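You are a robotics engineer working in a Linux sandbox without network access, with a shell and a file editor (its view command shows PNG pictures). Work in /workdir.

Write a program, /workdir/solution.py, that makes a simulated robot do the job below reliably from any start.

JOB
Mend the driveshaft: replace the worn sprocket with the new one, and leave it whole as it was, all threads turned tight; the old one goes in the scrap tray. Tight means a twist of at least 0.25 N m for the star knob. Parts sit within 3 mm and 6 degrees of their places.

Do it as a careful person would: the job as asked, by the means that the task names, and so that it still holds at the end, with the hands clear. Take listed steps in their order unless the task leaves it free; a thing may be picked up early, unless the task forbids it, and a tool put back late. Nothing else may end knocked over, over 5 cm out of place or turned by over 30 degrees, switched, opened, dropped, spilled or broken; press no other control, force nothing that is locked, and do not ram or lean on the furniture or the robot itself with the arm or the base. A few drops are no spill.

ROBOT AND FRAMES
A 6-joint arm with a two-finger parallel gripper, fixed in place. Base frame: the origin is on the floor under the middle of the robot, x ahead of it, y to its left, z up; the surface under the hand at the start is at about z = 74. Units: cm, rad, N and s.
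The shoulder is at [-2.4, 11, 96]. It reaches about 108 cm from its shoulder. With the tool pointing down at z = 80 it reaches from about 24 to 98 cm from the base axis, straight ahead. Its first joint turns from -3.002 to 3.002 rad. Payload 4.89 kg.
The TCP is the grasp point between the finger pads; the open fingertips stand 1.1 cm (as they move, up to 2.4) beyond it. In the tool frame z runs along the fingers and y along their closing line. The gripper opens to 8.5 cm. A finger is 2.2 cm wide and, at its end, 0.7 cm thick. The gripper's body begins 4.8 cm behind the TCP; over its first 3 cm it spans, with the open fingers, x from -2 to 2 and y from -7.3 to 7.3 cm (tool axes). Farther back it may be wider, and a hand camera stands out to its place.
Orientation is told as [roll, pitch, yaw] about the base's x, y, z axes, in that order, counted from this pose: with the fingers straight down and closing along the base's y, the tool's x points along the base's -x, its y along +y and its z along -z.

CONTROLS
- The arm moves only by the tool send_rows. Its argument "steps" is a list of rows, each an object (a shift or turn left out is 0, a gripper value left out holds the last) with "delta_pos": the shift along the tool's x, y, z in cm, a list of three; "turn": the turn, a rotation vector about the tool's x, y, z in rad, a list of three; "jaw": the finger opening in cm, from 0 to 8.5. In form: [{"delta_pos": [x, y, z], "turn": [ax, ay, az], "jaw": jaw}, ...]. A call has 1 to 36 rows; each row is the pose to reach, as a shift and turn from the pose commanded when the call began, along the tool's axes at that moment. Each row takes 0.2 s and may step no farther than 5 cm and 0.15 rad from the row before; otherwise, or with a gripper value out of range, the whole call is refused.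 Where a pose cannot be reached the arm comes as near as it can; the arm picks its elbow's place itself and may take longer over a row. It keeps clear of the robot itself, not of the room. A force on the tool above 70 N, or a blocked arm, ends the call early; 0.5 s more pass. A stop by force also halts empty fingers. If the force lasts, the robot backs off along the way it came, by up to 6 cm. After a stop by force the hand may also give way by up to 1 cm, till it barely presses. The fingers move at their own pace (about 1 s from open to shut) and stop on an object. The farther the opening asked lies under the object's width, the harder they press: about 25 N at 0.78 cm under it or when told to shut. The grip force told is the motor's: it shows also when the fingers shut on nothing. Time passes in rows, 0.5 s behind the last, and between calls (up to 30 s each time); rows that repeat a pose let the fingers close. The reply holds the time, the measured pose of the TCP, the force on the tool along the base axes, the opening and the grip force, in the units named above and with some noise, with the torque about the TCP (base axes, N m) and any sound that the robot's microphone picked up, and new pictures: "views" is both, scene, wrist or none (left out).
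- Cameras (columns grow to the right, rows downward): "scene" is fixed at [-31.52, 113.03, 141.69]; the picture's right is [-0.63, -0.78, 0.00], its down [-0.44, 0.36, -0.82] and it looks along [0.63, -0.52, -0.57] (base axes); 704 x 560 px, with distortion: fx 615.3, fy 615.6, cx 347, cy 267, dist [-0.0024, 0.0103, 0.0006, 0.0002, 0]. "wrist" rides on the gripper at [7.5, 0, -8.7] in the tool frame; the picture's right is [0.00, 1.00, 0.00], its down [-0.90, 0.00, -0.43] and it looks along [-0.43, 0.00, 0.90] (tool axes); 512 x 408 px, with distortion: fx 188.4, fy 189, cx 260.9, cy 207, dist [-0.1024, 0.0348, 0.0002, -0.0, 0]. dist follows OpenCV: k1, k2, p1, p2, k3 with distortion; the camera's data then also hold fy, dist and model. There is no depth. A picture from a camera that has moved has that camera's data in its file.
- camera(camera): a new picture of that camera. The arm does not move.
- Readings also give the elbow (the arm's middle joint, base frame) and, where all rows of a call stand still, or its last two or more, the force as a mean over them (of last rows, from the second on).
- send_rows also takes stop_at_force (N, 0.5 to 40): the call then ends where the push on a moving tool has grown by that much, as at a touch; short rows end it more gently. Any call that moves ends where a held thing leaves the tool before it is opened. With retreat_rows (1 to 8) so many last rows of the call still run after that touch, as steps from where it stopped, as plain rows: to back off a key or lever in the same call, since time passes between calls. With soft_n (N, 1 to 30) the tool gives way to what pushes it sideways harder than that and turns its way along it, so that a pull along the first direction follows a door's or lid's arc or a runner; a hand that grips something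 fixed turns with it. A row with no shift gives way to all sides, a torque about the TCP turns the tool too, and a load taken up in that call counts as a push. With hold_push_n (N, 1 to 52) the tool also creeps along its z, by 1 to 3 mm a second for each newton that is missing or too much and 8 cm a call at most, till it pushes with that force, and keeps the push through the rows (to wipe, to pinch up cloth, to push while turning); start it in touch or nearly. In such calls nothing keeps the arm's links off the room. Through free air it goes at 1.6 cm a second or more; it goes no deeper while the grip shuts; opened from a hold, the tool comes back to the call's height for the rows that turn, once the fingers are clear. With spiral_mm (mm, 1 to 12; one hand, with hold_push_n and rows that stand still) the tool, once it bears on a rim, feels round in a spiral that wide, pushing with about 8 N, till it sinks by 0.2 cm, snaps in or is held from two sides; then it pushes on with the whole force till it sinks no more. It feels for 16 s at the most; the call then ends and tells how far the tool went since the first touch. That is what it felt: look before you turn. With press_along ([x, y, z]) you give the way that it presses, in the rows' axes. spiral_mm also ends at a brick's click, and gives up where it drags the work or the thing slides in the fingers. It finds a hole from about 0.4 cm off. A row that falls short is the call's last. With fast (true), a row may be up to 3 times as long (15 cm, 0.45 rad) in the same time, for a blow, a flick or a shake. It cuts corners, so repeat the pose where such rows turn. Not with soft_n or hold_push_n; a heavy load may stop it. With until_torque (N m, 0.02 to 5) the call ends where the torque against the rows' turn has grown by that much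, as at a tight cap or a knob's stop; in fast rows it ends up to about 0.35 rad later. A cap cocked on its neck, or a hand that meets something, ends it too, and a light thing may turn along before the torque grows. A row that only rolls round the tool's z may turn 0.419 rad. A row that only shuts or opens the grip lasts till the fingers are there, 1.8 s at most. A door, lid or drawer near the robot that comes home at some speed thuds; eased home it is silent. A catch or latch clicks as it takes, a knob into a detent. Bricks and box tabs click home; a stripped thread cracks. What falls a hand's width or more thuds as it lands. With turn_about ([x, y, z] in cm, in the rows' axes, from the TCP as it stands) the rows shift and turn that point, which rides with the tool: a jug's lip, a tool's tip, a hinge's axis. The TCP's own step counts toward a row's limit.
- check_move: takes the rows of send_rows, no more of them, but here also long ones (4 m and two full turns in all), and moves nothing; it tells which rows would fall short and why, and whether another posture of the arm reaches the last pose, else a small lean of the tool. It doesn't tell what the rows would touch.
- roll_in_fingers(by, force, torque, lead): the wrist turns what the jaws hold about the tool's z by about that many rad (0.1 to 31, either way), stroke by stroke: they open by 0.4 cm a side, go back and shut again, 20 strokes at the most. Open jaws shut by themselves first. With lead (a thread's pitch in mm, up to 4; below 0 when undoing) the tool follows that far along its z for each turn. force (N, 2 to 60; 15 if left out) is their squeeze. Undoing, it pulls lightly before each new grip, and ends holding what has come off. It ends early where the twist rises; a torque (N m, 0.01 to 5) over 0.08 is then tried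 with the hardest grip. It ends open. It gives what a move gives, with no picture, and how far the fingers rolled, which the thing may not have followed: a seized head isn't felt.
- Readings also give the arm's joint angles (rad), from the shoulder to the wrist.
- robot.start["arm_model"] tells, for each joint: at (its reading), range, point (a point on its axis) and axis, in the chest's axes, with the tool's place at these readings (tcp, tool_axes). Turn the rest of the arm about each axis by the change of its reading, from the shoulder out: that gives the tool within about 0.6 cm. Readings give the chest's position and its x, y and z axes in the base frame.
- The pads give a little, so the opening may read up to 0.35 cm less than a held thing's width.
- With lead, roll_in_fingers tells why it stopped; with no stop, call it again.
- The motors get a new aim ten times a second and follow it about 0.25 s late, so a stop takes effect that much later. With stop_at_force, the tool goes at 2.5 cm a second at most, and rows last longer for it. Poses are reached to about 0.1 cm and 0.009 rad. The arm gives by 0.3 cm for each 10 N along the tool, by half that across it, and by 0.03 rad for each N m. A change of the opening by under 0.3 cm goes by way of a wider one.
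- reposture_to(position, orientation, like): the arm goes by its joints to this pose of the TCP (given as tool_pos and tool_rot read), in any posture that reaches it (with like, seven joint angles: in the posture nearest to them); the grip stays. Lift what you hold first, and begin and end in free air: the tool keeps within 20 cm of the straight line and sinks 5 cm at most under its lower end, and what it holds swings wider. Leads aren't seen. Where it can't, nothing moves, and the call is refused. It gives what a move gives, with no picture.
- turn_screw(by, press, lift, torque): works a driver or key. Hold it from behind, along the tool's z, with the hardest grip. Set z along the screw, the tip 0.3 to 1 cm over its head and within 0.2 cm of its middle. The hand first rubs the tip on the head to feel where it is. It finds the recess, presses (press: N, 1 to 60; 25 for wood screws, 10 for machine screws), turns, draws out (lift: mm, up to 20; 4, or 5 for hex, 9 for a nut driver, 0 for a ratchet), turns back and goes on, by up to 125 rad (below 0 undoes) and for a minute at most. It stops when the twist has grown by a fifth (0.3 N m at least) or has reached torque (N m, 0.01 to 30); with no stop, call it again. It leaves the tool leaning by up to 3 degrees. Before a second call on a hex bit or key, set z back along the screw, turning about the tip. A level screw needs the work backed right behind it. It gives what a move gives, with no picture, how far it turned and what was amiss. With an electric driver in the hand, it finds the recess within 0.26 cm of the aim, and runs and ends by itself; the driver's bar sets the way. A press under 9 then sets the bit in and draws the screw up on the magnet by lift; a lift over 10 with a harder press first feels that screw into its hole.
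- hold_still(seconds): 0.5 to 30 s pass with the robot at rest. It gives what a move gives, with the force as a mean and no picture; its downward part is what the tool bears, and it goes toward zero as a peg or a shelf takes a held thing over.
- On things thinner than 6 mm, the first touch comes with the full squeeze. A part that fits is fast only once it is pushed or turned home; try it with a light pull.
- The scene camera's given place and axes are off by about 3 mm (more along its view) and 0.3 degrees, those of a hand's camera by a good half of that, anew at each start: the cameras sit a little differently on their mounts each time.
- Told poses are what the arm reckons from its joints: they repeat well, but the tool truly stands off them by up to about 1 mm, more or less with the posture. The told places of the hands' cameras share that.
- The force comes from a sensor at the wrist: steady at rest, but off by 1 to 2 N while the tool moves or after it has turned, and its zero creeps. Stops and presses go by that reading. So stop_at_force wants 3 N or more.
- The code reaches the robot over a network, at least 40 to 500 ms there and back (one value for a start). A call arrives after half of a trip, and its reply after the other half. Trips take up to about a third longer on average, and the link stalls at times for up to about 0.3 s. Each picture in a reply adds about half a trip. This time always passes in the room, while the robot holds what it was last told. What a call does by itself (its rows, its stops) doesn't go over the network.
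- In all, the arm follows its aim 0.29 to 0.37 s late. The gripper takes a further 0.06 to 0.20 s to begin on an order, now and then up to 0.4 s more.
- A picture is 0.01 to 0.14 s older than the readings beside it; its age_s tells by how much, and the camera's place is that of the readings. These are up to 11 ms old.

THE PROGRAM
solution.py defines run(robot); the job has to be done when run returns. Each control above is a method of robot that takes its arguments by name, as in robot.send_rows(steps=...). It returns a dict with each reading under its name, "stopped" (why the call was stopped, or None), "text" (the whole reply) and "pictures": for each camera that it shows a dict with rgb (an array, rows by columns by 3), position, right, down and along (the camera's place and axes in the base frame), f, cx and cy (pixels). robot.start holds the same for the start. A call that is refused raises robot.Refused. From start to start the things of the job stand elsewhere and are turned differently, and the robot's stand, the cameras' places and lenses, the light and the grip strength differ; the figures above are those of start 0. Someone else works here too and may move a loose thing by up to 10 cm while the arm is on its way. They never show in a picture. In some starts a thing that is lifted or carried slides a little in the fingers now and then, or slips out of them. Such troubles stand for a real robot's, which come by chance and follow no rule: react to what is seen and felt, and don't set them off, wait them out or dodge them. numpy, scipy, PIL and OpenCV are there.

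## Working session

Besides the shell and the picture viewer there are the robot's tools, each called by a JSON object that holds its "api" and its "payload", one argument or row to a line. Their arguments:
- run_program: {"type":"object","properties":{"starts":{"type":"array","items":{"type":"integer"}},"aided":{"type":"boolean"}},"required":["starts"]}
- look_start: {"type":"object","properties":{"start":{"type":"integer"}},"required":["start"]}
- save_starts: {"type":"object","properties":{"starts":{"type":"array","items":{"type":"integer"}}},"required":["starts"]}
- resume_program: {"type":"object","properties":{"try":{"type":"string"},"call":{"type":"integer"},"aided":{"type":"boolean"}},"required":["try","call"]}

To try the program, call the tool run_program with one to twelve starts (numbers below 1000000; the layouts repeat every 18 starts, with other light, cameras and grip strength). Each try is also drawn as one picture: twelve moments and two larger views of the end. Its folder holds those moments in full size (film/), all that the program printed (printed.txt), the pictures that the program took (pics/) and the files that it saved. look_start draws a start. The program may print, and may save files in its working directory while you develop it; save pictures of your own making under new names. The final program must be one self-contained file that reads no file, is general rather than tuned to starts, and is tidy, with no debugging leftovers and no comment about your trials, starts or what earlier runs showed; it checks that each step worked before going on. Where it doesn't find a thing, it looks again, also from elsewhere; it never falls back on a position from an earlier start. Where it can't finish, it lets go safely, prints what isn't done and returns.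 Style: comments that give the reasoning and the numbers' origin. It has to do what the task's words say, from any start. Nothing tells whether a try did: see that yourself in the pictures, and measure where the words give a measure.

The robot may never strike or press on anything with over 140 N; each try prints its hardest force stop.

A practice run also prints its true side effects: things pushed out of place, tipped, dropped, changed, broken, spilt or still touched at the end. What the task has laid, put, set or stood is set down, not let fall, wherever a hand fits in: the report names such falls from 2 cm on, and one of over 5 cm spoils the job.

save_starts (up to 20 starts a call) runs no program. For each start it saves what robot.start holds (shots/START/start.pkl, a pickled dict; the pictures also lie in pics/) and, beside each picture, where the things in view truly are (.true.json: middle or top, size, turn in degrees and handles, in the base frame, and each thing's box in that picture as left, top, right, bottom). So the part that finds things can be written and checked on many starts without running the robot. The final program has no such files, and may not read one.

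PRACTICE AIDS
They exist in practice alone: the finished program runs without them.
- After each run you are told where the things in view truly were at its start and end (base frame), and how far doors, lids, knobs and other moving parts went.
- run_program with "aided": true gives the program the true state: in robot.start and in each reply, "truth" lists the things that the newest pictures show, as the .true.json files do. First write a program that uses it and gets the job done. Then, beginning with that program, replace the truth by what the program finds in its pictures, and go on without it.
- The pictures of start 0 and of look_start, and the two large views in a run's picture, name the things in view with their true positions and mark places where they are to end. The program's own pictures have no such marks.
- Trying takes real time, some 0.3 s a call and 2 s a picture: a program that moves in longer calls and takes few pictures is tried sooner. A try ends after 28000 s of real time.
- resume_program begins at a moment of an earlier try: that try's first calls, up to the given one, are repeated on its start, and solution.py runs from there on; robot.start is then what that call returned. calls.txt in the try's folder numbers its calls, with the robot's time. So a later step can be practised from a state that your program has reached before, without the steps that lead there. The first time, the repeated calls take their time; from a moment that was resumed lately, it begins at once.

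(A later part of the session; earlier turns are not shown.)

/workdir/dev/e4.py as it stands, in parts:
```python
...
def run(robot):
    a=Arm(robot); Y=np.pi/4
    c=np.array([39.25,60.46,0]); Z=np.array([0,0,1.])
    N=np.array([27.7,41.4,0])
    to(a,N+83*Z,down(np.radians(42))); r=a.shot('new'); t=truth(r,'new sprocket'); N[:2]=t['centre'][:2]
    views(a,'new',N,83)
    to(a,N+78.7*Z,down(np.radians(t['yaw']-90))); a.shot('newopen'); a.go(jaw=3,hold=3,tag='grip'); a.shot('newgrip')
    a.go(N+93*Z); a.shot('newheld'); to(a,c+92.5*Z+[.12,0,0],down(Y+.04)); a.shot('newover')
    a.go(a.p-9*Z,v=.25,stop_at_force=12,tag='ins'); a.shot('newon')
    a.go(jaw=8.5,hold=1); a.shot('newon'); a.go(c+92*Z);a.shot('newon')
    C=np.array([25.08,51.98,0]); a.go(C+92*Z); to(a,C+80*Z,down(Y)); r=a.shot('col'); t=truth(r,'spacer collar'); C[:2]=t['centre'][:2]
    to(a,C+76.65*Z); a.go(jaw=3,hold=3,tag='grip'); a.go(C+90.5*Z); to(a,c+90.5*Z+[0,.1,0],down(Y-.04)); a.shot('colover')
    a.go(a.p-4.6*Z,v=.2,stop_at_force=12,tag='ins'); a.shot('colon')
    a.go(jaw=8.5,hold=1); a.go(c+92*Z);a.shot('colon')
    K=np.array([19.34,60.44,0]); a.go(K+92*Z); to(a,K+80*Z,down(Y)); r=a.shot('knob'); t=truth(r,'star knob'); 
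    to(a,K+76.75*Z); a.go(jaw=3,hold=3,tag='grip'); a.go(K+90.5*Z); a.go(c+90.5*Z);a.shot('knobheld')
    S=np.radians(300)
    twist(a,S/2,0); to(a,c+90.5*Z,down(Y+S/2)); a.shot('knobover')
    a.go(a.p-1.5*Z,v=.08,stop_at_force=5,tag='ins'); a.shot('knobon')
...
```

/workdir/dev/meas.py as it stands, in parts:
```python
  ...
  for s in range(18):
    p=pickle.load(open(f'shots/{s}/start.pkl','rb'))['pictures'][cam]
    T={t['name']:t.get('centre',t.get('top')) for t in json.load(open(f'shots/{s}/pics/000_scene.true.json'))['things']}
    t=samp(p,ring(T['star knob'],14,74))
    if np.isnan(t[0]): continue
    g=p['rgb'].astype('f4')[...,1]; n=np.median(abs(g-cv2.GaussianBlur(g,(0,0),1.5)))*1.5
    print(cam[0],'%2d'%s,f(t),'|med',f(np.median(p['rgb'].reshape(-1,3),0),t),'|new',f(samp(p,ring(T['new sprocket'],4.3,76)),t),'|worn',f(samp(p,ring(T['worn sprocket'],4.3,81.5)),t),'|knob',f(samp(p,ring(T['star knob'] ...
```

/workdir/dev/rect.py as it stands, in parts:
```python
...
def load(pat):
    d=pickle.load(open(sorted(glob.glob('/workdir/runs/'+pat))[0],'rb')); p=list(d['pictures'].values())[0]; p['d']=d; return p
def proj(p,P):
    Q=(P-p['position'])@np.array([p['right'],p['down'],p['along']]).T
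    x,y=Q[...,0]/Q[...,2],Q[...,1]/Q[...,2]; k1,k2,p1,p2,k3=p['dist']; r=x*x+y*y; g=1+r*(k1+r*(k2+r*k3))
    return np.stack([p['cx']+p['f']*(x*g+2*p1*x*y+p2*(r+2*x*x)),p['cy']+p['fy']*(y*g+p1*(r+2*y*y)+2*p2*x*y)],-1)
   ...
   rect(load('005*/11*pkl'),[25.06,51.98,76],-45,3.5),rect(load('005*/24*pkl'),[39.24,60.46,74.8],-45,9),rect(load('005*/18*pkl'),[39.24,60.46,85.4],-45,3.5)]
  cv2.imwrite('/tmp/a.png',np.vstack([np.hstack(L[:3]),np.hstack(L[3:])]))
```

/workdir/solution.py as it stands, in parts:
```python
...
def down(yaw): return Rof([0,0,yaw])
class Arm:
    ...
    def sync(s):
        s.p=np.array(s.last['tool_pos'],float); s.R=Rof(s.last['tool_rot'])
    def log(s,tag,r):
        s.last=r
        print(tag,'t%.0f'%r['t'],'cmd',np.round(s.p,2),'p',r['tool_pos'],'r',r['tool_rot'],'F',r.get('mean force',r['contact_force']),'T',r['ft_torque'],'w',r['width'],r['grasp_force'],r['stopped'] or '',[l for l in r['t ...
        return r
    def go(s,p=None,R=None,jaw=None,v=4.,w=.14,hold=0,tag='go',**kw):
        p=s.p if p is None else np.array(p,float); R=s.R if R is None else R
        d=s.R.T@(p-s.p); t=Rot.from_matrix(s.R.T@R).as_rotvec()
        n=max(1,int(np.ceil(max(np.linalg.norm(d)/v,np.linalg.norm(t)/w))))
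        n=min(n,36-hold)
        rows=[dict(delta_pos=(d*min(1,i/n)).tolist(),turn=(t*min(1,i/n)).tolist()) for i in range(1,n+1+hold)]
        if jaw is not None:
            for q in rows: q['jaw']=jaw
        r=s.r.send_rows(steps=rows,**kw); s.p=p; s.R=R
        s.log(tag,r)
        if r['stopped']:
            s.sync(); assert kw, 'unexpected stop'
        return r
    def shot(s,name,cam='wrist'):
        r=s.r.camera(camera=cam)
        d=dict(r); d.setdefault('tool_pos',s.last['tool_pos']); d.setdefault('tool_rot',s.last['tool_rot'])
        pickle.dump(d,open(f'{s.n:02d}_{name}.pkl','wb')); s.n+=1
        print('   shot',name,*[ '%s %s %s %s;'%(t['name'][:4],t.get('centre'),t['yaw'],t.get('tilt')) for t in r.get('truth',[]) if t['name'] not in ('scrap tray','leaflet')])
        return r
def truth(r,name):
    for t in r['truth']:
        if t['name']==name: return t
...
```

```bash
cd /workdir; cat > dev/main.py <<'EOF'
"""Replace the worn sprocket on the conveyor drive shaft.

The upright square shaft carries, from below, a sprocket, a spacer collar and a star knob on a
threaded stud. Knob and collar come off and wait on the table, the worn sprocket goes into the
scrap tray, then the new sprocket, the collar and the knob go on, and the knob is turned tight.

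Colour tells roughly where a part is; its outline, fitted to the picture's edges, tells exactly.
The hand camera also sees what the fingers hold, so each part is measured again in the hand just
before it is put anywhere. Units: cm, rad, N, N m. Poses are 4 x 4 matrices; a part's frame has
its origin in the middle of its foot and z up its axis.
"""
from dataclasses import dataclass

import cv2
import numpy as np
from numpy.linalg import inv, norm
from scipy.spatial.transform import Rotation

TABLE = 74.0         # the work surface, from the task
STUD_TOP = 12.9      # over the table, where the loose knob is felt to land
TRAY_FLOOR = 0.4     # over the table
PITCH = 0.175        # the knob's rise in one turn (M12)
TRAVEL = TABLE + 19  # TCP height at which the fingertips clear the knob on the shaft (14.8 + 2.4)
OVERVIEW = TABLE + 32  # TCP height for wide looks; it clears the leaflet (27 high) too
OPEN = 8.5
STROKE = np.radians(300)  # five of the knob's six lobes, and within the wrist's 350 degrees
TIGHT = 0.25         # the twist that the task asks for
TWIST_AIM = 0.45     # leaves room for the sensor's scatter; the fingers yield at about 0.55


class Unfinished(Exception):
    """The job cannot go on."""


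class Mishap(Exception):
    """A part is not where it should be; it has to be found and taken again."""


# ---------------------------------------------------------------------------- geometry

DOWN = np.diag([-1.0, 1.0, -1.0, 1.0])  # the tool's axes at roll = pitch = yaw = 0


def pose(place=(0, 0, 0), turn=(0, 0, 0)):
    out = np.eye(4)
    out[:3, :3] = Rotation.from_rotvec(turn).as_matrix()
    out[:3, 3] = place
    return out


def level(xy, z, yaw=0.0):
    return pose((xy[0], xy[1], z), (0, 0, yaw))


def spin(angle):
    return pose(turn=(0, 0, angle))


def rise(height):
    return pose((0, 0, height))


def apply(frame, points):
    return np.asarray(points) @ frame[:3, :3].T + frame[:3, 3]


def yaw_of(frame):
    """Read off the y axis, so that it holds for an upright part and for the tool alike."""
    return np.arctan2(-frame[0, 1], frame[1, 1])


def tilt_of(frame):
    return np.arccos(np.clip(frame[2, 2], -1, 1))


def wrap(angle, period=2 * np.pi):
    return (angle + period / 2) % period - period / 2


def heading(angle):
    return np.stack([np.cos(angle), np.sin(angle)], -1)


def bearing(xy):
    """The tool yaw that centres the wrist joint there and keeps the camera on the robot's side."""
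    return np.arctan2(xy[1], xy[0])


def facing(frame, fold, yaw):
    """Of the poses that look the same for a part of this symmetry, the one nearest to a yaw."""
    alike = [frame @ spin(2 * np.pi * k / fold) for k in range(fold)]
    return min(alike, key=lambda other: abs(wrap(yaw_of(other) - yaw)))


def grid(centre, half, step, z):
    line = np.arange(-half, half + step / 2, step)
    x, y = np.meshgrid(centre[0] + line, centre[1] + line)
    return np.stack([x, y, np.full_like(x, z)], -1)


# ---------------------------------------------------------------------------- the parts

def circle(radius):
    return lambda a: np.full_like(a, radius)


def square(side, corner=np.inf):
    return lambda a: np.minimum(side / 2 / np.maximum(abs(np.cos(a)), abs(np.sin(a))), corner)


def star(a):
    return 2.16 + 0.276 * np.cos(6 * a)


def teeth(a):
    """Twenty teeth; a gap between two lies square to each side of the bore."""
    return np.interp(abs(np.degrees(a) % 18 - 9), [0, 2, 4, 6.5], [6.53, 6.5, 6.12, 5.64])


@dataclass
class Prism:
    """A slab with an outline r(angle). `count` points on each rim are looked for in pictures:
    "sharp" rims show wherever their face does, "round" ones only against the background, and a
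    "bore" is a sharp rim round a hole. With no points, the slab only hides others."""
    radius: callable
    low: float
    high: float
    count: int = 0
    rim: str = "round"


class Shape:
    """A stack of prisms on one axis."""

    def __init__(self, *prisms):
        self.solids = [p for p in prisms if p.rim != "bore"]
        points, tangents, faces, rounded, hull = [], [], [], [], []
        for p in prisms:
            a = (np.arange(p.count or 24) + 0.5) * 2 * np.pi / (p.count or 24)
            before, rim, after = (p.radius(a + d)[:, None] * heading(a + d) for d in (-0.005, 0, 0.005))
            along = (after - before) / norm(after - before, axis=1)[:, None]
            for z, face in ((p.low, -1), (p.high, 1)):
                hull.append(np.c_[rim, np.full_like(a, z)])
                if p.count:
                    points.append(hull[-1])
                    tangents.append(np.c_[along, np.zeros_like(a)])
                    faces += [face] * p.count
                    rounded += [p.rim == "round"] * p.count
        self.points, self.tangents, self.hull = np.vstack(points), np.vstack(tangents), np.vstack(hull)
        self.faces, self.rounded = np.array(faces), np.array(rounded)

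    def edges(self, eye):
        """The rim points that show from `eye` (in the shape's frame), and their tangents."""
        sight = eye - self.points
        sight /= norm(sight, axis=1)[:, None]
        face = sight[:, 2] * self.faces > 0
        wall = sight[:, 0] * self.tangents[:, 1] > sight[:, 1] * self.tangents[:, 0]
        shown = np.flatnonzero(np.where(self.rounded, face != wall, face))
        for p in self.solids:
            start, way = self.points[shown], sight[shown]
            span = np.clip((np.array([p.low, p.high]) - start[:, 2:]) / (way[:, 2:] + 1e-9), 0.2, 14)
            steps = np.linspace(span[:, 0], span[:, 1], 12, axis=1)
            x, y, z = np.moveaxis(start[:, None] + way[:, None] * steps[..., None], -1, 0)
            inside = (z > p.low - 0.01) & (z < p.high + 0.01)
            inside &= np.hypot(x, y) < p.radius(np.arctan2(y, x)) - 0.03
            shown = shown[~inside.any(1)]
        return self.points[shown], self.tangents[shown]


@dataclass(eq=False)
class Part:
    name: str
    shape: Shape
    fold: int            # it looks the same so many times in a turn
    radius: float        # of the patch of colour that it makes from above,
    patch_z: float       # and that patch's height over its foot
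    colour: callable     # a test on (light, red, blue): see View.colours
    seat: float = 0.0    # its foot's height over the table when it is on the shaft
    width: float = 0.0   # the opening that holds it
    grip_z: float = 0.0  # TCP over its foot: the fingertips then end 0.5 over what is below them

    @property
    def grip(self):
        return rise(self.grip_z) @ DOWN


# Sizes are those that fit close pictures of the parts from several sides. The colour limits lie
# about halfway between each part's colour and the table's or the next most similar part's.
KNOB = Part("star knob", Shape(Prism(star, 1.4, 2.8, 96), Prism(circle(1.9), 0, 0.25)),
            6, 2.3, 2.1, lambda light, red, blue: (light < -0.5) & (red < 0.3) & (red + blue > 0.08),
            seat=11.9, width=4.44, grip_z=2.7)
COLLAR = Part("spacer collar", Shape(Prism(circle(2.14), 0, 1.98, 48), Prism(square(2.52), 0, 2, 40, "bore")),
              4, 2.2, 1.3, lambda light, red, blue: (blue < -0.4) & (red < 0.7),
              seat=9.9, width=4.37, grip_z=2.65)
HUB, BORE = Prism(circle(2.57), 1.8, 4.3, 48, "sharp"), Prism(square(2.51), 0, 4.4, 48, "bore")
NEW = Part("new sprocket", Shape(Prism(teeth, 0, 1.8, 160, "sharp"), HUB, BORE),
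           4, 6.0, 1.8, lambda light, red, blue: (light > 0.25) & (red < 0.25) & (blue > -0.12),
           seat=5.5, width=5.11, grip_z=4.55)
# Worn teeth have no dependable outline, so only the circle of their roots is looked for.
WORN = Part("worn sprocket", Shape(Prism(circle(5.62), 0, 1.8, 40, "sharp"), HUB, BORE),
            4, 5.9, 1.8, lambda light, red, blue: (blue < -0.12) & (red > 0.13) & (red < 0.55),
            seat=5.5, width=5.11, grip_z=4.55)
TRAY = Part("scrap tray", Shape(Prism(square(20.1, 13.7), 0, 3.0, 120, "sharp")),
            4, 11.0, 2.0, lambda light, red, blue: (red > 0.58) & (blue > -0.4))
# The shaft's foot plate, with the stack that hides some of it. The shaft is square to it.
PLATE = Shape(Prism(square(14.84), 0, 0.82, 120, "sharp"),
              Prism(circle(6.7), 5.5, 7.3), Prism(circle(2.8), 7.3, 14.9))


# ---------------------------------------------------------------------------- seeing

def sample(image, pixels):
    flat = pixels.astype(np.float32).reshape(-1, pixels.shape[-2], 2)
    out = cv2.remap(image, flat[..., 0], flat[..., 1], cv2.INTER_LINEAR)
    return out.reshape(pixels.shape[:-1] + image.shape[2:])


def camera_pose(picture):
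    out = np.eye(4)
    out[:3] = np.array([picture[key] for key in ("right", "down", "along", "position")]).T
    return out


class View:
    """One picture, with the pose of the camera that took it."""

    def __init__(self, picture, frame):
        self.picture, self.frame = picture, frame
        self.rgb = picture["rgb"].astype(np.float32)
        self.clear = np.zeros(self.rgb.shape[:2], np.float32)  # 1 where nothing known is in the way
        self.clear[3:-3, 3:-3] = 1
        self._slopes = {}

    def pixels(self, points):
        """Pixels of points given in the camera's frame; those far out of view get -99."""
        p = self.picture
        k1, k2, p1, p2, k3 = p.get("dist", np.zeros(5))
        depth = np.maximum(points[..., 2], 1e-3)
        x, y = points[..., 0] / depth, points[..., 1] / depth
        r2 = x * x + y * y
        gain = 1 + r2 * (k1 + r2 * (k2 + r2 * k3))
        u = p["cx"] + p["f"] * (x * gain + 2 * p1 * x * y + p2 * (r2 + 2 * x * x))
        v = p["cy"] + p.get("fy", p["f"]) * (y * gain + 2 * p2 * x * y + p1 * (r2 + 2 * y * y))
        return np.where((r2 < 9)[..., None], np.stack([u, v], -1), -99)

    def project(self, points):
        return self.pixels(apply(inv(self.frame), points))

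    def scale(self, point):
        """Pixels to a centimetre there."""
        return self.picture["f"] / max(apply(inv(self.frame), point)[2], 5.0)

    def hide(self, points):
        cv2.fillConvexPoly(self.clear, cv2.convexHull(self.project(points).round().astype(np.int32)), 0)

    def hide_hand(self, tool, opening):
        """Leave out the fingers and the gripper's body (the task's sizes, with a little margin)."""
        tip, pad = 2.55 - 1.3 * (opening / OPEN) ** 2.5, opening / 2 - 0.12
        finger = [(1.3, pad, tip), (1.3, pad + 1.1, tip), (1.3, pad, -2.6), (1.3, pad + 3.2, -2.0)]
        links = [(1.5, pad, -2.0), (1.5, pad + 3.7, -2.0), (2.0, 1.3, -4.8), (2.0, 8.5, -4.8)]
        for corners in (finger, links):
            for side in (-1, 1):
                self.hide(apply(tool, [(x * s, y * side, z) for x, y, z in corners for s in (-1, 1)]))
        self.clear[int(self.project(apply(tool, (2.0, 0, -4.8)))[1]):] = 0

    def colours(self):
        """log G, log R/G and log B/G, each less the table's value, so that exposure and colour
        cast drop out. The table is the greenest quarter of the picture."""
        red, green, blue = np.moveaxis(np.log(cv2.GaussianBlur(self.rgb, (0, 0), 1.2) + 6), -1, 0)
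        tones = np.stack([green, red - green, blue - green], -1)
        some = cv2.blur(tones, (7, 7))[::4, ::4][self.clear[::4, ::4] > 0]
        some = some[some[:, 0] > np.median(some[:, 0]) - 0.3]
        greyness = some[:, 1] + some[:, 2]
        return np.moveaxis(tones - np.median(some[greyness <= np.percentile(greyness, 25)], 0), -1, 0)

    def slopes(self, blur):
        """Gradients of the colours' square roots, which lifts edges in the shade."""
        if blur not in self._slopes:
            image = np.sqrt(cv2.GaussianBlur(self.rgb, (0, 0), blur))
            self._slopes[blur] = cv2.Scharr(image, -1, 1, 0) / 32, cv2.Scharr(image, -1, 0, 1) / 32
        return self._slopes[blur]

    def outline(self, points, tangents):
        """Pixels and unit normals of edge points that are given in the base frame."""
        pixels = self.project(points)
        along = self.project(points + 0.01 * tangents) - pixels
        return pixels, along[..., ::-1] * (1, -1) / (norm(along, axis=-1)[..., None] + 1e-9)

    def agreement(self, shape, frame, shifts=((0, 0, 0),), blur=0.8):
        """For each shift of a pose, how well the picture's edges run along the outline:
        1 for all of it, about 0 for a plain or a patterned ground."""
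        points, tangents = shape.edges(apply(inv(frame), self.frame[:3, 3]))
        pixels, normals = self.outline(apply(frame, points) + np.array(shifts)[:, None],
                                       tangents @ frame[:3, :3].T)
        gx, gy = (sample(g, pixels) for g in self.slopes(blur))
        across = ((gx * normals[..., :1] + gy * normals[..., 1:]) ** 2).sum(-1)
        whole = (gx ** 2 + gy ** 2).sum(-1)
        grain = (0.12 / blur) ** 2  # slopes as weak as the cameras' noise count little
        seen = sample(self.clear, pixels)
        total = ((2 * across - whole) / (whole + grain) * seen).sum(-1)
        return total / np.maximum(seen.sum(-1), 0.4 * len(points))

    def match(self, shape, frame, reach):
        """For each outline point, the strongest near edge within `reach` pixels across it."""
        points, tangents = shape.edges(apply(inv(frame), self.frame[:3, 3]))
        pixels, normals = self.outline(apply(frame, points), tangents @ frame[:3, :3].T)
        offsets = np.arange(-reach, reach + 0.01, 0.2)
        probes = pixels[:, None] + offsets[:, None] * normals[:, None]
        gx, gy = (sample(g, probes) for g in self.slopes(0.8))
        slope = norm(gx * normals[:, None, :1] + gy * normals[:, None, 1:], axis=-1)
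        slope = cv2.GaussianBlur(slope, (11, 1), 2.0)
        peaks = np.pad((slope[:, 1:-1] >= slope[:, 2:]) & (slope[:, 1:-1] > slope[:, :-2]), ((0, 0), (1, 1)))
        slope = slope * peaks * sample(self.clear, probes)
        best = (slope * np.exp(-0.5 * (offsets / reach) ** 2)).argmax(1)
        strength = slope[np.arange(len(best)), best]
        weights = strength ** 2 / (strength ** 2 + 0.09) * sample(self.clear, pixels)
        return points, pixels + offsets[best, None] * normals, normals, weights


def adjust(layout, spread, reaches=(4, 3, 2, 2)):
    """Robust Gauss-Newton fit of outlines to edges. layout(x) lists (view, shape, pose);
    x starts at zero and is expected to stay within about `spread` of it."""
    spread = np.array(spread, float)
    x = np.zeros(len(spread))
    for reach in reaches:
        matches = [view.match(shape, frame, reach) for view, shape, frame in layout(x * spread)]
        weights = np.concatenate([m[3] for m in matches])

        def misses(at):
            return np.concatenate([((view.project(apply(frame, points)) - found) * normals).sum(1)
                                   for (view, _, frame), (points, found, normals, _)
                                   in zip(layout(at * spread), matches)])

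        miss = misses(x)
        slopes = np.array([(misses(x + 1e-3 * unit) - miss) / 1e-3 for unit in np.eye(len(x))]).T
        step = np.zeros_like(x)
        for _ in range(6):
            trust = weights / (1 + ((miss + slopes @ step) / (reach / 4)) ** 2)
            step = -np.linalg.solve(slopes.T * trust @ slopes + np.eye(len(x)), slopes.T @ (trust * miss) + x)
        x += step
    return x * spread


RESTING = (0.5, 0.5, 0, 0, 0, 0.2)       # a part on a level support can only shift and turn
LOOSE = (0.5, 0.5, 0.5, 0.1, 0.1, 0.2)
GOOD_FIT = 0.45


def refine(views, shape, frame, spread):
    """The pose near `frame` that fits the pictures best, and its agreement."""
    x = adjust(lambda x: [(view, shape, frame @ pose(x[:3], x[3:])) for view in views], spread)
    frame = frame @ pose(x[:3], x[3:])
    return frame, np.mean([view.agreement(shape, frame)[0] for view in views])


def search(view, shape, fold, frame, reach, spread=RESTING):
    """Like refine, but first try every turn and every level shift within `reach` cm."""
    size, scale = norm(shape.points[:, :2], axis=1).max(), view.scale(frame[:3, 3])
    step = max(reach / 7, 1.2 / scale)
    blur = max(0.8, round(0.5 * step * scale, 1))
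    shifts = grid((0, 0), reach, step, 0).reshape(-1, 3)
    tries = []
    for angle in np.arange(0, 2 * np.pi / fold, np.clip(step / size, 0.05, 0.12)):
        scores = view.agreement(shape, frame @ spin(angle), shifts, blur)
        tries.append((scores.max(), pose(shifts[scores.argmax()]) @ frame @ spin(angle)))
    # The sprocket's teeth fit at five turns of which one suits the bore, so compare the peaks.
    peaks = [t for i, t in enumerate(tries) if t[0] >= max(tries[i - 1][0], tries[(i + 1) % len(tries)][0])]
    peaks.sort(key=lambda t: -t[0])
    return max((refine([view], shape, start, spread) for score, start in peaks[:5]
                if score >= peaks[0][0] - 0.15), key=lambda fit: fit[1])


def patches(view, part, foot_z, centre, half, most=3):
    """Middles of the round patches of a part's colour and size, the likeliest first."""
    step = part.radius / 8
    places = grid(centre, half, step, foot_z + part.patch_z)
    pixels = view.project(places)
    seen = sample(view.clear, pixels)
    coloured = sample(part.colour(*view.colours()).astype(np.float32), pixels) * seen
    away = norm(grid((0, 0), 12, 1, 0.0), axis=-1)
    shares = []
    for zone in (away <= 8, (away > 9.5) & (away <= 12)):
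        kernel = (zone / zone.sum()).astype(np.float32)
        shares.append(cv2.filter2D(coloured, -1, kernel) / np.maximum(cv2.filter2D(seen, -1, kernel), 0.4))
    score = shares[0] - shares[1]
    found = []
    while len(found) < most and score.max() > 0.25:
        found.append(places[np.unravel_index(score.argmax(), score.shape)][:2])
        score[norm(places[..., :2] - found[-1], axis=-1) < 1.5 * part.radius] = 0
    return found


def spot(view, part, foot_z, centre, half):
    """The pose of a part that stands upright at this height, or None."""
    for xy in patches(view, part, foot_z, centre, half):
        frame, score = search(view, part.shape, part.fold, level(xy, foot_z), max(1.0, 0.22 * part.radius))
        if score > GOOD_FIT:
            return frame
    return None


# ---------------------------------------------------------------------------- moving

class Arm:
    """Moves by poses in the base frame, and keeps the newest readings."""

    def __init__(self, robot):
        self.robot, self.reading = robot, robot.start
        # The hand camera is placed through the tool's pose, so that what it finds is in the same
        # reckoning as the moves. Job.measure_shaft corrects this mount.
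        self.mount = inv(self.tool) @ camera_pose(robot.start["pictures"]["wrist"])

    @property
    def tool(self):
        turn = Rotation.from_euler("xyz", self.reading["tool_rot"]).as_rotvec()
        return pose(self.reading["tool_pos"], turn) @ DOWN

    @property
    def opening(self):
        return self.reading["width"]

    def send(self, rows, **options):
        """Run rows; tell whether they ran to their end."""
        self.reading = self.robot.send_rows(steps=rows, **options)
        return not self.reading["stopped"]

    def move(self, goal, pace=4.0, touch=None):
        """Go straight to a pose, at most `pace` cm a row; with `touch`, stop at that force."""
        way = inv(self.tool) @ goal
        shift, turn = way[:3, 3], Rotation.from_matrix(way[:3, :3]).as_rotvec()
        rows = max(norm(shift) / pace, norm(turn) / 0.148, 0.5)
        if rows > 24:
            return self.move(self.tool @ pose(shift / 2, turn / 2), pace, touch) and self.move(goal, pace, touch)
        if touch:
            shares = np.linspace(0, 1, int(np.ceil(rows)) + 1)[1:]
        else:  # ease in and out, which is 1.5 times the mean speed at the middle
            shares = np.linspace(0, 1, int(np.ceil(1.5 * rows)) + 1)[1:]
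            shares = shares ** 2 * (3 - 2 * shares)
        steps = [{"delta_pos": (s * shift).tolist(), "turn": (s * turn).tolist()} for s in shares]
        return self.send(steps, **({"stop_at_force": touch} if touch else {}))

    def settle(self, goal):
        """A move ends up to 0.1 cm off; short ones after it take most of that out."""
        for _ in range(3):
            off = inv(self.tool) @ goal
            if norm(off[:3, 3]) < 0.05 and Rotation.from_matrix(off[:3, :3]).magnitude() < 0.007:
                break
            self.move(goal)

    def jaw(self, opening):
        self.send([{"jaw": float(opening)}] * 3)

    def screw(self, axis_xy, angle, pace=0.148, lead=PITCH, **options):
        """Turn about an upright axis, anticlockwise from above, rising as the thread does."""
        tool, steps = self.tool, []
        for a in np.linspace(0, angle, int(np.ceil(abs(angle) / pace)) + 1)[1:]:
            there = level(axis_xy, lead * a / (2 * np.pi), a) @ inv(level(axis_xy, 0)) @ tool
            steps.append({"delta_pos": (inv(tool) @ there)[:3, 3].tolist(), "turn": (a * tool[2, :3]).tolist()})
        return self.send(steps, **options)

    def twist(self, count):
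        """Mean torque about the vertical. With the knob in the grip, one reading scatters by 0.17."""
        values = []
        for _ in range(count):
            self.reading = self.robot.hold_still(seconds=0.5)
            values.append(self.reading["ft_torque"][2])
        return np.mean(values)

    def look(self):
        """A picture from the hand, after a still row, so that its age does not matter."""
        self.send([{"delta_pos": [0, 0, 0]}], views="wrist")
        view = View(self.reading["pictures"]["wrist"], self.tool @ self.mount)
        view.hide_hand(self.tool, self.opening)
        return view

    def look_from_room(self):
        picture = self.robot.camera(camera="scene")["pictures"]["scene"]
        return View(picture, camera_pose(picture))


# ---------------------------------------------------------------------------- the job

class Job:
    def __init__(self, robot):
        self.arm = Arm(robot)
        self.shaft = None    # the pose of the shaft's foot on the table
        self.where = {}      # each part's pose when it was last seen
        self.held = None     # the part in the fingers,
        self.in_hand = None  # and its pose in the tool's frame
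        self.ground = None   # places on the table round the shaft,
        self.bare = None     # and which of them were last seen bare

    @property
    def axis(self):
        return self.shaft[:2, 3]

    # ------------------------------------------------------------------ getting about

    def check_grip(self):
        """The fingers are told to shut well under the part's width, so they close in if it goes."""
        if self.held and self.arm.opening < self.held.width - 0.8:
            part, self.held = self.held, None
            self.where[part] = self.arm.tool @ self.in_hand
            raise Mishap(f"the {part.name} slipped out of the fingers")

    def move(self, goal, pace=4.0, touch=None):
        """Arm.move with checks; only a move with `touch` may end early."""
        arrived = self.arm.move(goal, pace, touch)
        if not arrived and self.held:
            self.arm.twist(1)
        self.check_grip()
        if not arrived and not touch:
            raise Mishap(f"the arm was stopped: {self.arm.reading['stopped']}")
        if arrived and norm(self.arm.tool[:3, 3] - goal[:3, 3]) > 1.5:
            raise Unfinished(f"the arm does not reach {goal[:3, 3].round(1)}")
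        return arrived

    def go_over(self, xy, z=TRAVEL, yaw=None):
        """Up to a clear height, then across with the tool pointing down."""
        tool = self.arm.tool
        if tool[2, 3] < z - 0.5:
            self.move(rise(z - tool[2, 3]) @ tool)
        self.move(level(xy, z, bearing(xy) if yaw is None else yaw) @ DOWN)

    def turn_wrist(self, yaw):
        """Turn on the spot the way that stays within the wrist's range, which may be the long one."""
        xy = self.arm.tool[:2, 3]
        angle = wrap(yaw - bearing(xy)) - wrap(yaw_of(self.arm.tool) - bearing(xy))
        for _ in range(2):
            self.arm.screw(xy, angle / 2 + 1e-6, lead=0)

    # ------------------------------------------------------------------ finding the shaft

    def stacks(self, view):
        """Places where the worn sprocket's brown shows with the knob's black over it."""
        dark = KNOB.colour(*view.colours()).astype(np.float32)
        return [xy for xy in patches(view, WORN, TABLE + WORN.seat, (0, 0), 105, most=5)
                if 30 < norm(xy) < 100
                and sample(dark, view.project(grid(xy, 1.5, 0.5, TABLE + KNOB.seat + 2.5))).mean() > 0.2]

    def find_shaft(self):
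        ahead = bearing(self.arm.tool[:2, 3])
        self.arm.jaw(OPEN)
        for swing in (None, 0, 0.6, -0.6, -1.2, 0, 1.2):
            if swing is None:
                view = self.arm.look_from_room()
            else:
                self.go_over(55 * heading(ahead + swing), OVERVIEW)
                view = self.arm.look()
            for xy in self.stacks(view):
                # From 12 cm short of it, the camera also sees the table on the robot's side.
                self.go_over(xy - 12 * heading(bearing(xy)), OVERVIEW)
                overview = self.arm.look()
                plate, score = search(overview, PLATE, 4, level(xy, TABLE), 2.5)
                if score > GOOD_FIT and self.measure_shaft(plate):
                    self.ground = grid(self.axis, 40, 0.5, TABLE)
                    self.bare = np.zeros(self.ground.shape[:2], np.uint8)
                    self.note_bare(overview)
                    return
        raise Unfinished("the drive shaft was not found")

    def measure_shaft(self, plate):
        """Fit the shaft's place and the camera's mount together. An error of the mount turns with
        the hand and the shaft does not, so looks from three sides tell the two apart."""
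        xy, views = plate[:2, 3], []
        for side in (np.pi / 2, 0, -np.pi / 2):
            self.go_over(xy, yaw=bearing(xy) + side)
            views.append(self.arm.look())
        knob, _ = search(views[1], KNOB.shape, KNOB.fold, plate @ rise(KNOB.seat), 1.0)
        on_plate = level((0, 0), KNOB.seat, yaw_of(knob) - yaw_of(plate))
        plate = level(knob[:2, 3], TABLE, yaw_of(plate))

        def layout(x):
            foot, error = plate @ level(x[:2], 0, x[2]), pose(x[4:7], x[7:])
            # Shifting the world by the inverse of the camera's error gives the same picture.
            return [(view, shape, view.frame @ inv(view.frame @ error) @ frame) for view in views
                    for shape, frame in ((PLATE, foot), (KNOB.shape, foot @ on_plate @ spin(x[3])))]

        # The task puts the mount's error at about 0.2 cm and 0.2 degrees.
        x = adjust(layout, [1, 1, 0.2, 0.2] + [0.25] * 3 + [0.004] * 3, reaches=(7, 5, 3, 2, 2))
        if np.mean([view.agreement(shape, frame)[0] for view, shape, frame in layout(x)]) < GOOD_FIT:
            return False
        self.arm.mount = self.arm.mount @ pose(x[4:7], x[7:])
        self.shaft = facing(plate @ level(x[:2], 0, x[2]), 4, bearing(xy))
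        self.where = {part: self.shaft @ rise(part.seat) for part in (WORN, COLLAR)}
        self.where[KNOB] = plate @ level(x[:2], 0, x[2]) @ on_plate @ spin(x[3])
        return True

    # ------------------------------------------------------------------ finding loose things

    def look(self):
        view = self.arm.look()
        self.check_grip()
        return view

    def look_past(self):
        """A look for other things than the held part, which is left out of it."""
        view = self.look()
        if self.held:
            view.hide(apply(self.arm.tool @ self.in_hand, self.held.shape.hull * 1.08))
        return view

    def recognise(self, view, part):
        """The part's pose in this view: where it was last, or anywhere upright on the table."""
        if part in self.where:
            frame, score = refine([view], part.shape, self.where[part], RESTING)
            if score > GOOD_FIT:
                return frame
        return spot(view, part, TABLE, self.axis, 55)

    def find(self, part):
        """Look for a part: from here, from the room, and then from all round the shaft."""
        frame = self.recognise(self.look_past(), part)
        if frame is None:
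            places = patches(self.arm.look_from_room(), part, TABLE, self.axis, 55)
            places += [self.axis + 24 * heading(bearing(self.axis) + a) for a in (np.pi, 1.8, -1.8, 0)]
            for xy in places:
                self.go_over(xy * min(1, 88 / norm(xy), 1 - 5 / norm(xy)), OVERVIEW)
                frame = self.recognise(self.look_past(), part)
                if frame is not None:
                    break
            else:
                raise Unfinished(f"the {part.name} was not found")
        self.where[part] = frame
        return frame

    def note_bare(self, view):
        light, red, blue = view.colours()
        table = (light > -0.75) & (light < 0.35) & (abs(red + blue) < 0.11) & (abs(red - blue) < 0.12)
        pixels = view.project(self.ground)
        seen = sample(view.clear, pixels) > 0.99
        self.bare[seen] = sample(cv2.medianBlur(table.astype(np.uint8), 5), pixels)[seen]

    def free_place(self):
        """The bare place nearest to the shaft's front with room for the open fingers (7.3)."""
        room = 0.5 * cv2.distanceTransform(np.pad(self.bare, 1), cv2.DIST_L2, 5)[1:-1, 1:-1]
        front = self.axis - 12 * heading(bearing(self.axis))
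        cost = norm(self.ground[..., :2] - front, axis=-1) + 12 * np.maximum(8.5 - room, 0)
        best = np.unravel_index(cost.argmin(), cost.shape)
        if room[best] < 5.5:
            raise Unfinished("there is no free place on the table")
        return self.ground[best][:2]

    # ------------------------------------------------------------------ taking and putting

    def grip_for(self, part):
        frame = self.where[part]
        return facing(frame, part.fold, bearing(frame[:2, 3])) @ part.grip

    def close_on(self, part):
        """1.6 under the width is the full squeeze, with travel left to show a loss."""
        self.arm.jaw(part.width - 1.6)
        if abs(self.arm.opening - part.width) > 0.3:
            self.arm.jaw(OPEN)
            raise Mishap(f"the fingers did not close on the {part.name}")
        self.held = part
        self.in_hand = inv(self.arm.tool) @ facing(self.where[part], part.fold, yaw_of(self.arm.tool))

    def release(self, opening=OPEN):
        self.where[self.held], self.held = self.arm.tool @ self.in_hand, None
        self.arm.jaw(opening)

    def take(self, part):
        """Grip a part wherever it stands, and lift it clear of the stud."""
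        if part not in self.where:
            self.find(part)
        for _ in range(8):
            # It may be moved while the hand is on its way, so look again at each stage.
            self.go_over(self.where[part][:2, 3])
            self.find(part)
            grip = self.grip_for(part)
            self.go_over(grip[:2, 3], yaw=yaw_of(grip))
            if self.approach(part):
                self.close_on(part)
                self.lift()
                return
        raise Unfinished(f"the hand did not get to the {part.name}")

    def approach(self, part):
        for height, touch in ((4.5, None), (0, 8)):
            grip = self.grip_for(part)
            if not self.move(rise(height) @ grip, 0.5 if touch else 3.0, touch):
                return False
            frame = self.recognise(self.look(), part)
            if frame is None:
                return False
            moved = norm(frame[:3, 3] - self.where[part][:3, 3])
            self.where[part] = frame
            if moved > 0.8:
                return False
        self.arm.settle(facing(frame, part.fold, yaw_of(grip)) @ part.grip)
        return True

    def lift(self):
        foot = self.arm.tool @ self.in_hand
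        goal = rise(TABLE + STUD_TOP + 1.5 - foot[2, 3]) @ self.arm.tool
        if norm(foot[:2, 3] - self.axis) > 1:
            self.move(goal, 3.0)
        elif not self.move(goal, 0.5, touch=15):
            raise Mishap(f"the {self.held.name} sticks on the shaft")

    def measure_held(self):
        """See how the part sits in the fingers now."""
        view, part, tool = self.look(), self.held, self.arm.tool
        frame, score = refine([view], part.shape, tool @ self.in_hand, LOOSE)
        if score < GOOD_FIT:
            raise Mishap(f"the {part.name} does not show in the fingers")
        self.in_hand = inv(tool) @ frame
        return frame

    def carry(self, xy):
        self.go_over(xy, self.arm.tool[2, 3])

    def set_down(self, xy, floor):
        """Lower the held part level till its support is felt, and let go."""
        frame = self.measure_held()
        goal = level(xy, floor, yaw_of(frame))
        self.move(rise(5.5) @ goal @ inv(self.in_hand), 3.0)  # over anything that may lie there
        self.measure_held()
        if self.move(rise(1.0) @ goal @ inv(self.in_hand), 0.5, touch=6):
            self.move(rise(-0.6) @ goal @ inv(self.in_hand), 0.15, touch=4)
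        if abs(self.measure_held()[2, 3] - floor) > 0.5:
            self.lift()
            return False
        self.release()
        return True

    def park(self, part):
        for _ in range(4):
            self.carry(self.free_place())
            self.note_bare(self.look_past())
            place = self.free_place()
            self.carry(place)
            if self.set_down(place, TABLE):
                self.where[part] = level(self.where[part][:2, 3], TABLE, yaw_of(self.where[part]))
                self.go_over(place)
                self.note_bare(self.look())
                return
        raise Unfinished(f"the {part.name} could not be set down")

    def scrap(self, part):
        for _ in range(6):
            place = self.where[TRAY][:2, 3]
            self.carry(place)
            if norm(self.find(TRAY)[:2, 3] - self.arm.tool[:2, 3]) < 1.5 and self.set_down(place, TABLE + TRAY_FLOOR):
                self.go_over(place)
                # The tray is 19.4 wide inside and the sprocket 13.
                if abs((inv(self.find(TRAY)) @ self.find(part))[:2, 3]).max() > 3.7:
                    raise Mishap("the worn sprocket is not in the tray")
                return
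        raise Unfinished("the worn sprocket could not be set into the tray")

    def line_up(self, target):
        """Bring the held part to a pose, and see that it is there."""
        for _ in range(4):
            self.move(target @ inv(self.in_hand))
            self.arm.settle(target @ inv(self.in_hand))
            off = inv(target) @ self.measure_held()
            if norm(off[:2, 3]) < 0.1 and tilt_of(off) < 0.025 and abs(yaw_of(off)) < 0.025:
                return

    def slide_on(self, part):
        """Put a square bore over the shaft, whose 0.25 chamfer takes up what error is left."""
        seat = self.shaft @ rise(part.seat)
        self.measure_held()
        self.lift()
        self.carry(self.axis)
        for _ in range(4):
            self.measure_held()
            self.line_up(self.shaft @ rise(STUD_TOP + 0.6))
            self.move(rise(-0.6) @ seat @ inv(self.in_hand), 0.35, touch=12)
            if abs(self.measure_held()[2, 3] - seat[2, 3]) < 0.3:
                break
            self.lift()
        else:
            raise Unfinished(f"the {part.name} does not go down the shaft")
        self.release()
        frame, score = refine([self.look()], part.shape, seat, LOOSE)
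        if score < GOOD_FIT or norm(frame[:3, 3] - seat[:3, 3]) > 0.3:
            raise Mishap(f"the {part.name} is not on its seat")

    def deliver(self, part, put):
        for _ in range(6):
            try:
                if self.held is None:
                    self.take(part)
                return put(part)
            except Mishap as mishap:
                print(f"Trying again: {mishap}.")
                if self.held is None:
                    self.arm.jaw(OPEN)
        raise Unfinished(f"the {part.name} could not be brought to its place")

    # ------------------------------------------------------------------ the thread

    def grip_knob(self, side):
        """Grip the knob on the stud over two pairs of lobes, with the wrist wound to one side."""
        ahead = bearing(self.axis)
        frame, score = search(self.look(), KNOB.shape, KNOB.fold, self.where[KNOB], 0.2, (0.05, 0.05, 0.2, 0, 0, 0.2))
        if score < GOOD_FIT:
            raise Mishap("the star knob does not show on the stud")
        self.where[KNOB] = level(self.axis, frame[2, 3], yaw_of(frame))
        grip = facing(self.where[KNOB], KNOB.fold, ahead + side * (STROKE / 2 - 0.3)) @ KNOB.grip
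        self.turn_wrist(yaw_of(grip))
        self.arm.settle(grip)
        self.close_on(KNOB)

    def stroke(self, side):
        """The turn from here to the other end of the wrist's swing."""
        return np.clip(side * STROKE / 2 - wrap(yaw_of(self.arm.tool) - bearing(self.axis)), -STROKE, STROKE)

    def knob_is_fast(self):
        """Pull by 0.45 cm, about 12 N on the arm's spring: a threaded knob does not come along."""
        before = self.arm.tool[2, 3]
        up = self.arm.tool[2, :3] * 0.45
        self.arm.send([{"delta_pos": up.tolist()}] * 3)
        fast = self.arm.tool[2, 3] - before < 0.15
        if fast:
            self.arm.send([{"delta_pos": (-up).tolist()}])
        self.check_grip()
        return fast

    def unscrew(self):
        self.go_over(self.axis, yaw=yaw_of(self.arm.tool))
        self.move(level(self.axis, TABLE + KNOB.seat, yaw_of(self.arm.tool)) @ KNOB.grip, 0.5, touch=8)
        for _ in range(14):  # the thread is five and a half turns long
            self.grip_knob(-1)
            self.arm.screw(self.axis, self.stroke(1))
            if not self.knob_is_fast():
                self.lift()
                return
            self.release(6.5)
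        raise Unfinished("the star knob does not come off")

    def start_thread(self, part):
        self.measure_held()
        self.lift()
        self.carry(self.axis)
        for _ in range(4):
            yaw = bearing(self.axis) + STROKE / 2
            self.turn_wrist(yaw)
            self.line_up(level(self.axis, TABLE + STUD_TOP + 0.6, yaw_of(self.measure_held())))
            self.move(rise(-1.3) @ self.arm.tool, 0.08, touch=5)
            self.arm.screw(self.axis, self.stroke(-1), lead=0, hold_push_n=6, until_torque=0.4)
            if self.knob_is_fast():
                self.release(6.5)
                return
            self.lift()
        raise Unfinished("the star knob does not take the thread")

    def tighten(self):
        for _ in range(14):
            self.grip_knob(1)
            free = self.arm.screw(self.axis, self.stroke(-1), until_torque=0.25)
            self.release(6.5)
            if not free and self.where[KNOB][2, 3] < TABLE + KNOB.seat + 0.2:
                break
        else:
            raise Unfinished("the star knob does not run down to the collar")
        self.grip_knob(0.3)
        self.release(6.5)
        zero = self.arm.twist(2)
        self.close_on(KNOB)
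        for _ in range(40):
            self.arm.screw(self.axis, -0.05)
            if self.arm.twist(5) - zero > TWIST_AIM or self.arm.opening > KNOB.width + 0.22:
                twist = self.arm.twist(12) - zero
                if twist > 0.38 or self.arm.opening > KNOB.width + 0.22:
                    break
        self.release()
        print(f"The star knob is tight with {twist:.2f} N m.")

    # ------------------------------------------------------------------ the whole

    def survey(self):
        self.find_shaft()
        for part in (TRAY, NEW):
            self.find(part)

    def steps(self):
        return [("find the shaft, the tray and the new sprocket", self.survey),
                ("unscrew the star knob", self.unscrew),
                ("set the star knob aside", lambda: self.deliver(KNOB, self.park)),
                ("set the spacer collar aside", lambda: self.deliver(COLLAR, self.park)),
                ("put the worn sprocket in the scrap tray", lambda: self.deliver(WORN, self.scrap)),
                ("fit the new sprocket", lambda: self.deliver(NEW, self.slide_on)),
                ("fit the spacer collar", lambda: self.deliver(COLLAR, self.slide_on)),
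                ("start the star knob on its thread", lambda: self.deliver(KNOB, self.start_thread)),
                ("tighten the star knob", self.tighten)]

    def withdraw(self):
        self.arm.jaw(OPEN)
        self.arm.move(rise(max(OVERVIEW - self.arm.tool[2, 3], 0)) @ self.arm.tool)


def run(robot):
    job = Job(robot)
    steps = job.steps()
    try:
        while steps:
            steps[0][1]()
            steps.pop(0)
        print("The drive shaft is mended.")
    except (Unfinished, Mishap, robot.Refused) as trouble:
        print(f"Stopped: {trouble}. Not done: {'; '.join(name for name, _ in steps)}.")
    job.withdraw()
EOF
cat > dev/wrap.py <<'EOF'


# ---- development only: logs calls, fits and truth
import pickle as _pk, time as _time, traceback as _tb, sys as _sys
np.set_printoptions(precision=2, suppress=True, linewidth=200)
def _fmt(T): return '%s y%.1f t%.1f' % (T[:3,3], np.degrees(yaw_of(T)), np.degrees(tilt_of(T)))
def _who():
    n=[f.name for f in _tb.extract_stack() if not f.name.startswith(('_','<')) and f.name not in ('run','send','call','deliver')]
    return '>'.join(n[-4:])
class _Log:
    def __init__(s, robot):
        s.r=robot; s.start=robot.start; s.Refused=robot.Refused; s.L=[]; s.truth={}; s.keep('start',{},robot.start)
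    def keep(s,name,kw,r):
        d=dict(r); d['pictures']={k:dict(p,rgb=cv2.imencode('.png',p['rgb'])[1]) for k,p in r.get('pictures',{}).items()}
        s.L.append((name,kw,d))
        if d['pictures']:
            for t in r.get('truth') or []:
                if 'centre' in t: s.truth[t['name']]=t
    def __getattr__(s,name):
        def call(**kw):
            r=getattr(s.r,name)(**kw); s.keep(name,kw,r)
            if 'tool_pos' in r:
                ex=[l for l in r['text'].split('\n') if not l.startswith(('chest','elbow','joint','t:','tool_','contact','mean f','ft_','width','grasp','stopped','stops so','taken'))]
                print('#%d'%(len(s.L)-1),_who(),'t%.0f'%r['t'],r['tool_pos'],r['tool_rot'],'F',r['contact_force'],'Tz',r['ft_torque'][2],'w',r['width'],r['grasp_force'],('STOP '+r['stopped'][:110]) if r['stopped'] else '',('EXTRA %s'%ex) if ex else '')
            else: print('#%d'%(len(s.L)-1),_who(),name)
            return r
        return call
_refine=refine; _run=run; _search=search; _adjust=adjust; _deep=[0]
def _tell(kind,shape,f,sc):
    part=[p for p in (KNOB,COLLAR,NEW,WORN,TRAY) if p.shape is shape]; t=_log.truth.get(part[0].name) if part else None
    print('   ',kind,part[0].name if part else 'plate',_who(),'score %.2f'%sc,_fmt(f),('| true %s foot %s y%s t%s'%(t['centre'],t['foot_top_z'][0],t['yaw'],t['tilt'])) if t else '')
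def refine(views,shape,*a,**k):
    f,sc=_refine(views,shape,*a,**k)
    if not _deep[0]: _tell('fit',shape,f,sc)
    return f,sc
def search(view,shape,*a,**k):
    _deep[0]+=1; f,sc=_search(view,shape,*a,**k); _deep[0]-=1
    if not _deep[0]: _tell('search',shape,f,sc)
    return f,sc
def adjust(layout,spread,*a,**k):
    x=_adjust(layout,spread,*a,**k)
    if len(x)>6: print('    calib',np.round(x[:7],3),x[7:]*1000,np.array([v.agreement(s,f)[0] for v,s,f in layout(x)]))
    return x
def run(robot):
    global _log
    _log=_Log(robot); t=_time.process_time()
    try: _run(_log)
    finally:
        if not getattr(robot,'__dict__',{}).get('replay'): _pk.dump(_log.L,open('log.pkl','wb'))
        print('cpu %.0f'%(_time.process_time()-t)); print(' '*2600)
EOF
cat dev/main.py dev/wrap.py > solution.py
cat > dev/t1.py <<'EOF'
import sys; sys.path.insert(0,'dev')
from main import *
import pickle,json,time
from rect import load
np.set_printoptions(precision=2,suppress=True,linewidth=200)
for s in range(18):
    d=pickle.load(open(f'shots/{s}/start.pkl','rb')); p=d['pictures']['scene']; v=View(p,camera_pose(p))
    T={t['name']:np.array(t.get('centre',t.get('top')))[:2] for t in json.load(open(f'shots/{s}/pics/000_scene.true.json'))['things']}
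    t=time.time(); st=Job.stacks(None,v); c=T['star knob']
    print(s,[x-c for x in st],'new',[x-T['new sprocket'] for x in patches(v,NEW,74,c,55)],'tray',[x-T['scrap tray'] for x in patches(v,TRAY,74,c,55)],end=' ')
    for P in (NEW,TRAY):
        f,sc=search(v,P.shape,4,level(patches(v,P,74,c,55)[0],74),.22*P.radius); print(f[:2,3]-T[P.name],'%.1f %.2f'%(np.degrees(yaw_of(f)),sc),end=' ')
    print('%.1f'%(time.time()-t))
ims=[]
for f,w in (('005*/00',8.5),('005*/09',4.37),('006*/06',5.11),('002*/13',7.37)):
    p=load(f+'*pkl'); C=camera_pose(p); M=pose([7.5,0,-8.72]); M[:3,:3]=np.array([[0,1,0],[-.9026,0,-.4304],[-.4304,0,.9026]]).T
    v=View(p,C); v.hide_hand(C@inv(M),w); im=(255*(p['rgb'][:,:,::-1]/255)**.6); im[...,2]+=60*(1-v.clear); ims.append(im.clip(0,255).astype('u1'))
cv2.imwrite('/tmp/a.png',cv2.resize(np.vstack([np.hstack(ims[:2]),np.hstack(ims[2:])]),None,fx=1.4,fy=1.4))
EOF
python3 dev/t1.py
```

```text
0 [array([-0.39, -0.3 ])] new [array([ 0.2, -1.7]), array([ -5.05, -37.7 ]), array([51.2 , 38.05])] tray [array([ 0.18, -1.05])] [ 0.01 -1.07] 41.0 0.76 [-0.41 -0.75] 44.8 0.93 3.6
1 [array([ 0.16, -1.13])] new [array([ 0.15, -0.55]), array([17.4, 64.7]), array([ 7.65, 38.45])] tray [array([0.28, 0.33])] [ 0.32 -0.64] 11.9 0.90 [ 0.38 -1.13] 45.1 0.87 3.5
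2 [array([-0.49, -0.2 ])] new [array([ 1.  , -0.25]), array([-31.25, -38.5 ]), array([14.5, 60.5])] tray [array([0.27, 0.23])] [ 0.45 -0.22] 36.8 0.79 [ 0.13 -0.68] 45.1 0.89 2.8
3 [array([-0.85,  0.16])] new [array([ 0.  , -0.55]), array([-64.5, -14.8]), array([-16.5,  63.2])] tray [array([ 0.17, -1.05])] [-0.06 -0.15] 75.9 0.76 [-0.04 -0.88] 45.1 0.83 2.9
4 [array([-1.31,  0.07])] new [array([0.35, 0.  ]), array([-60.4, -21. ]), array([-22.15, -22.5 ])] tray [array([0.27, 0.33])] [-0.18  0.14] 67.2 0.83 [-0.38 -0.34] 45.1 0.86 2.9
5 [array([-1.23,  0.81])] new [array([0.  , 0.55]), array([-14.25,  57.55]), array([-24.75,  45.55])] tray [array([0.27, 0.33])] [-0.36  0.54] 22.0 0.80 [-0.09  0.3 ] 45.1 0.93 2.5
6 [array([-0.85,  0.16]), array([ 47.82, -63.26])] new [array([ 0.3 , -0.25]), array([-39.45, -27.25]), array([27.3 , 29.75])] tray [array([0.17, 0.33])] [-0.34 -0.03] 35.9 0.72 [-0.41 -0.48] 45.0 0.89 2.4
7 [array([-0.03, -0.85])] new [array([0.25, 0.2 ]), array([44.5 , 62.45]), array([10.75, 51.95])] tray [array([0.27, 0.33])] [-0.06  0.29] 12.5 0.90 [ 0.13 -0.08] 45.1 0.90 2.7
8 [array([-1.31, -0.2 ])] new [array([-0.3,  0. ]), array([ 9.45, 50.25]), array([33.45, 51.  ])] tray [array([0.27, 0.23])] [-0.72  0.13] 38.6 0.79 [-0.58 -0.13] 44.9 0.93 1.7
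9 [array([-1.23, -0.2 ])] new [array([ 0.45, -1.2 ]), array([14.7 , 47.55]), array([-7.05, 52.8 ])] tray [array([ 0.27, -1.15])] [ 0.36 -0.98] 47.6 0.77 [-0.32 -1.2 ] 45.1 0.89 1.7
10 [array([-0.03, -2.05])] new [array([ 0.1 , -0.95]), array([34.6 , 80.05]), array([20.35, 62.05])] tray [array([ 0.27, -1.05])] [-0.14 -1.03] 75.9 0.87 [-0.04 -2.22] 44.6 0.82 2.1
11 [array([-0.11, -0.3 ])] new [array([-0.2,  0.8]), array([14.05, 58.55]), array([ 5.05, 41.3 ])] tray [array([0.17, 0.33])] [0.13 0.6 ] 34.7 0.89 [0.13 0.59] 44.8 0.94 2.3
12 [array([-0.11, -0.58])] new [array([0. , 0.2]), array([ 4.5, 57.2]), array([-3.75, 64.7 ])] tray [array([0.17, 0.33])] [-0.32  0.32] 16.8 0.91 [-0.37  0.17] 44.8 0.91 2.1
13 [array([-0.58,  0.44])] new [array([ 0. , -0.6]), array([-37.5 , -13.35]), array([-18. , -35.1])] tray [array([0.27, 0.33])] [ 0.24 -0.55] 8.6 0.79 [-0.1  -0.61] 44.9 0.90 1.5
14 [array([-0.85,  0.54])] new [array([ 0.15, -0.3 ]), array([-15.6,  53.7]), array([ 4.65, 61.95])] tray [array([0.17, 0.23])] [ 0.01 -0.3 ] 53.3 0.83 [-0.03 -0.37] 47.2 0.85 1.8
15 [array([-0.49, -0.94])] new [array([-0.85,  0.  ]), array([43.4, 39. ]), array([ 6.65, 54.  ])] tray [array([-1.1 ,  0.23])] [-0.59 -0.07] 68.4 0.90 [-0.82 -0.39] 45.1 0.92 1.9
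16 [array([ 0.16, -0.2 ])] new [array([0.35, 1.05]), array([39.35, 53.55]), array([ 8.6, 55.8])] tray [array([0.27, 0.23])] [0.15 0.58] 53.6 0.87 [0.29 0.03] 44.5 0.89 2.1
17 [array([-0.85,  0.54])] new [array([0.1 , 0.05]), array([-35.15, -26.2 ]), array([-22.4, -36.7])] tray [array([0.17, 0.23])] [0.22 0.39] 32.5 0.82 [-0.03  0.06] 45.0 0.89 1.9
```

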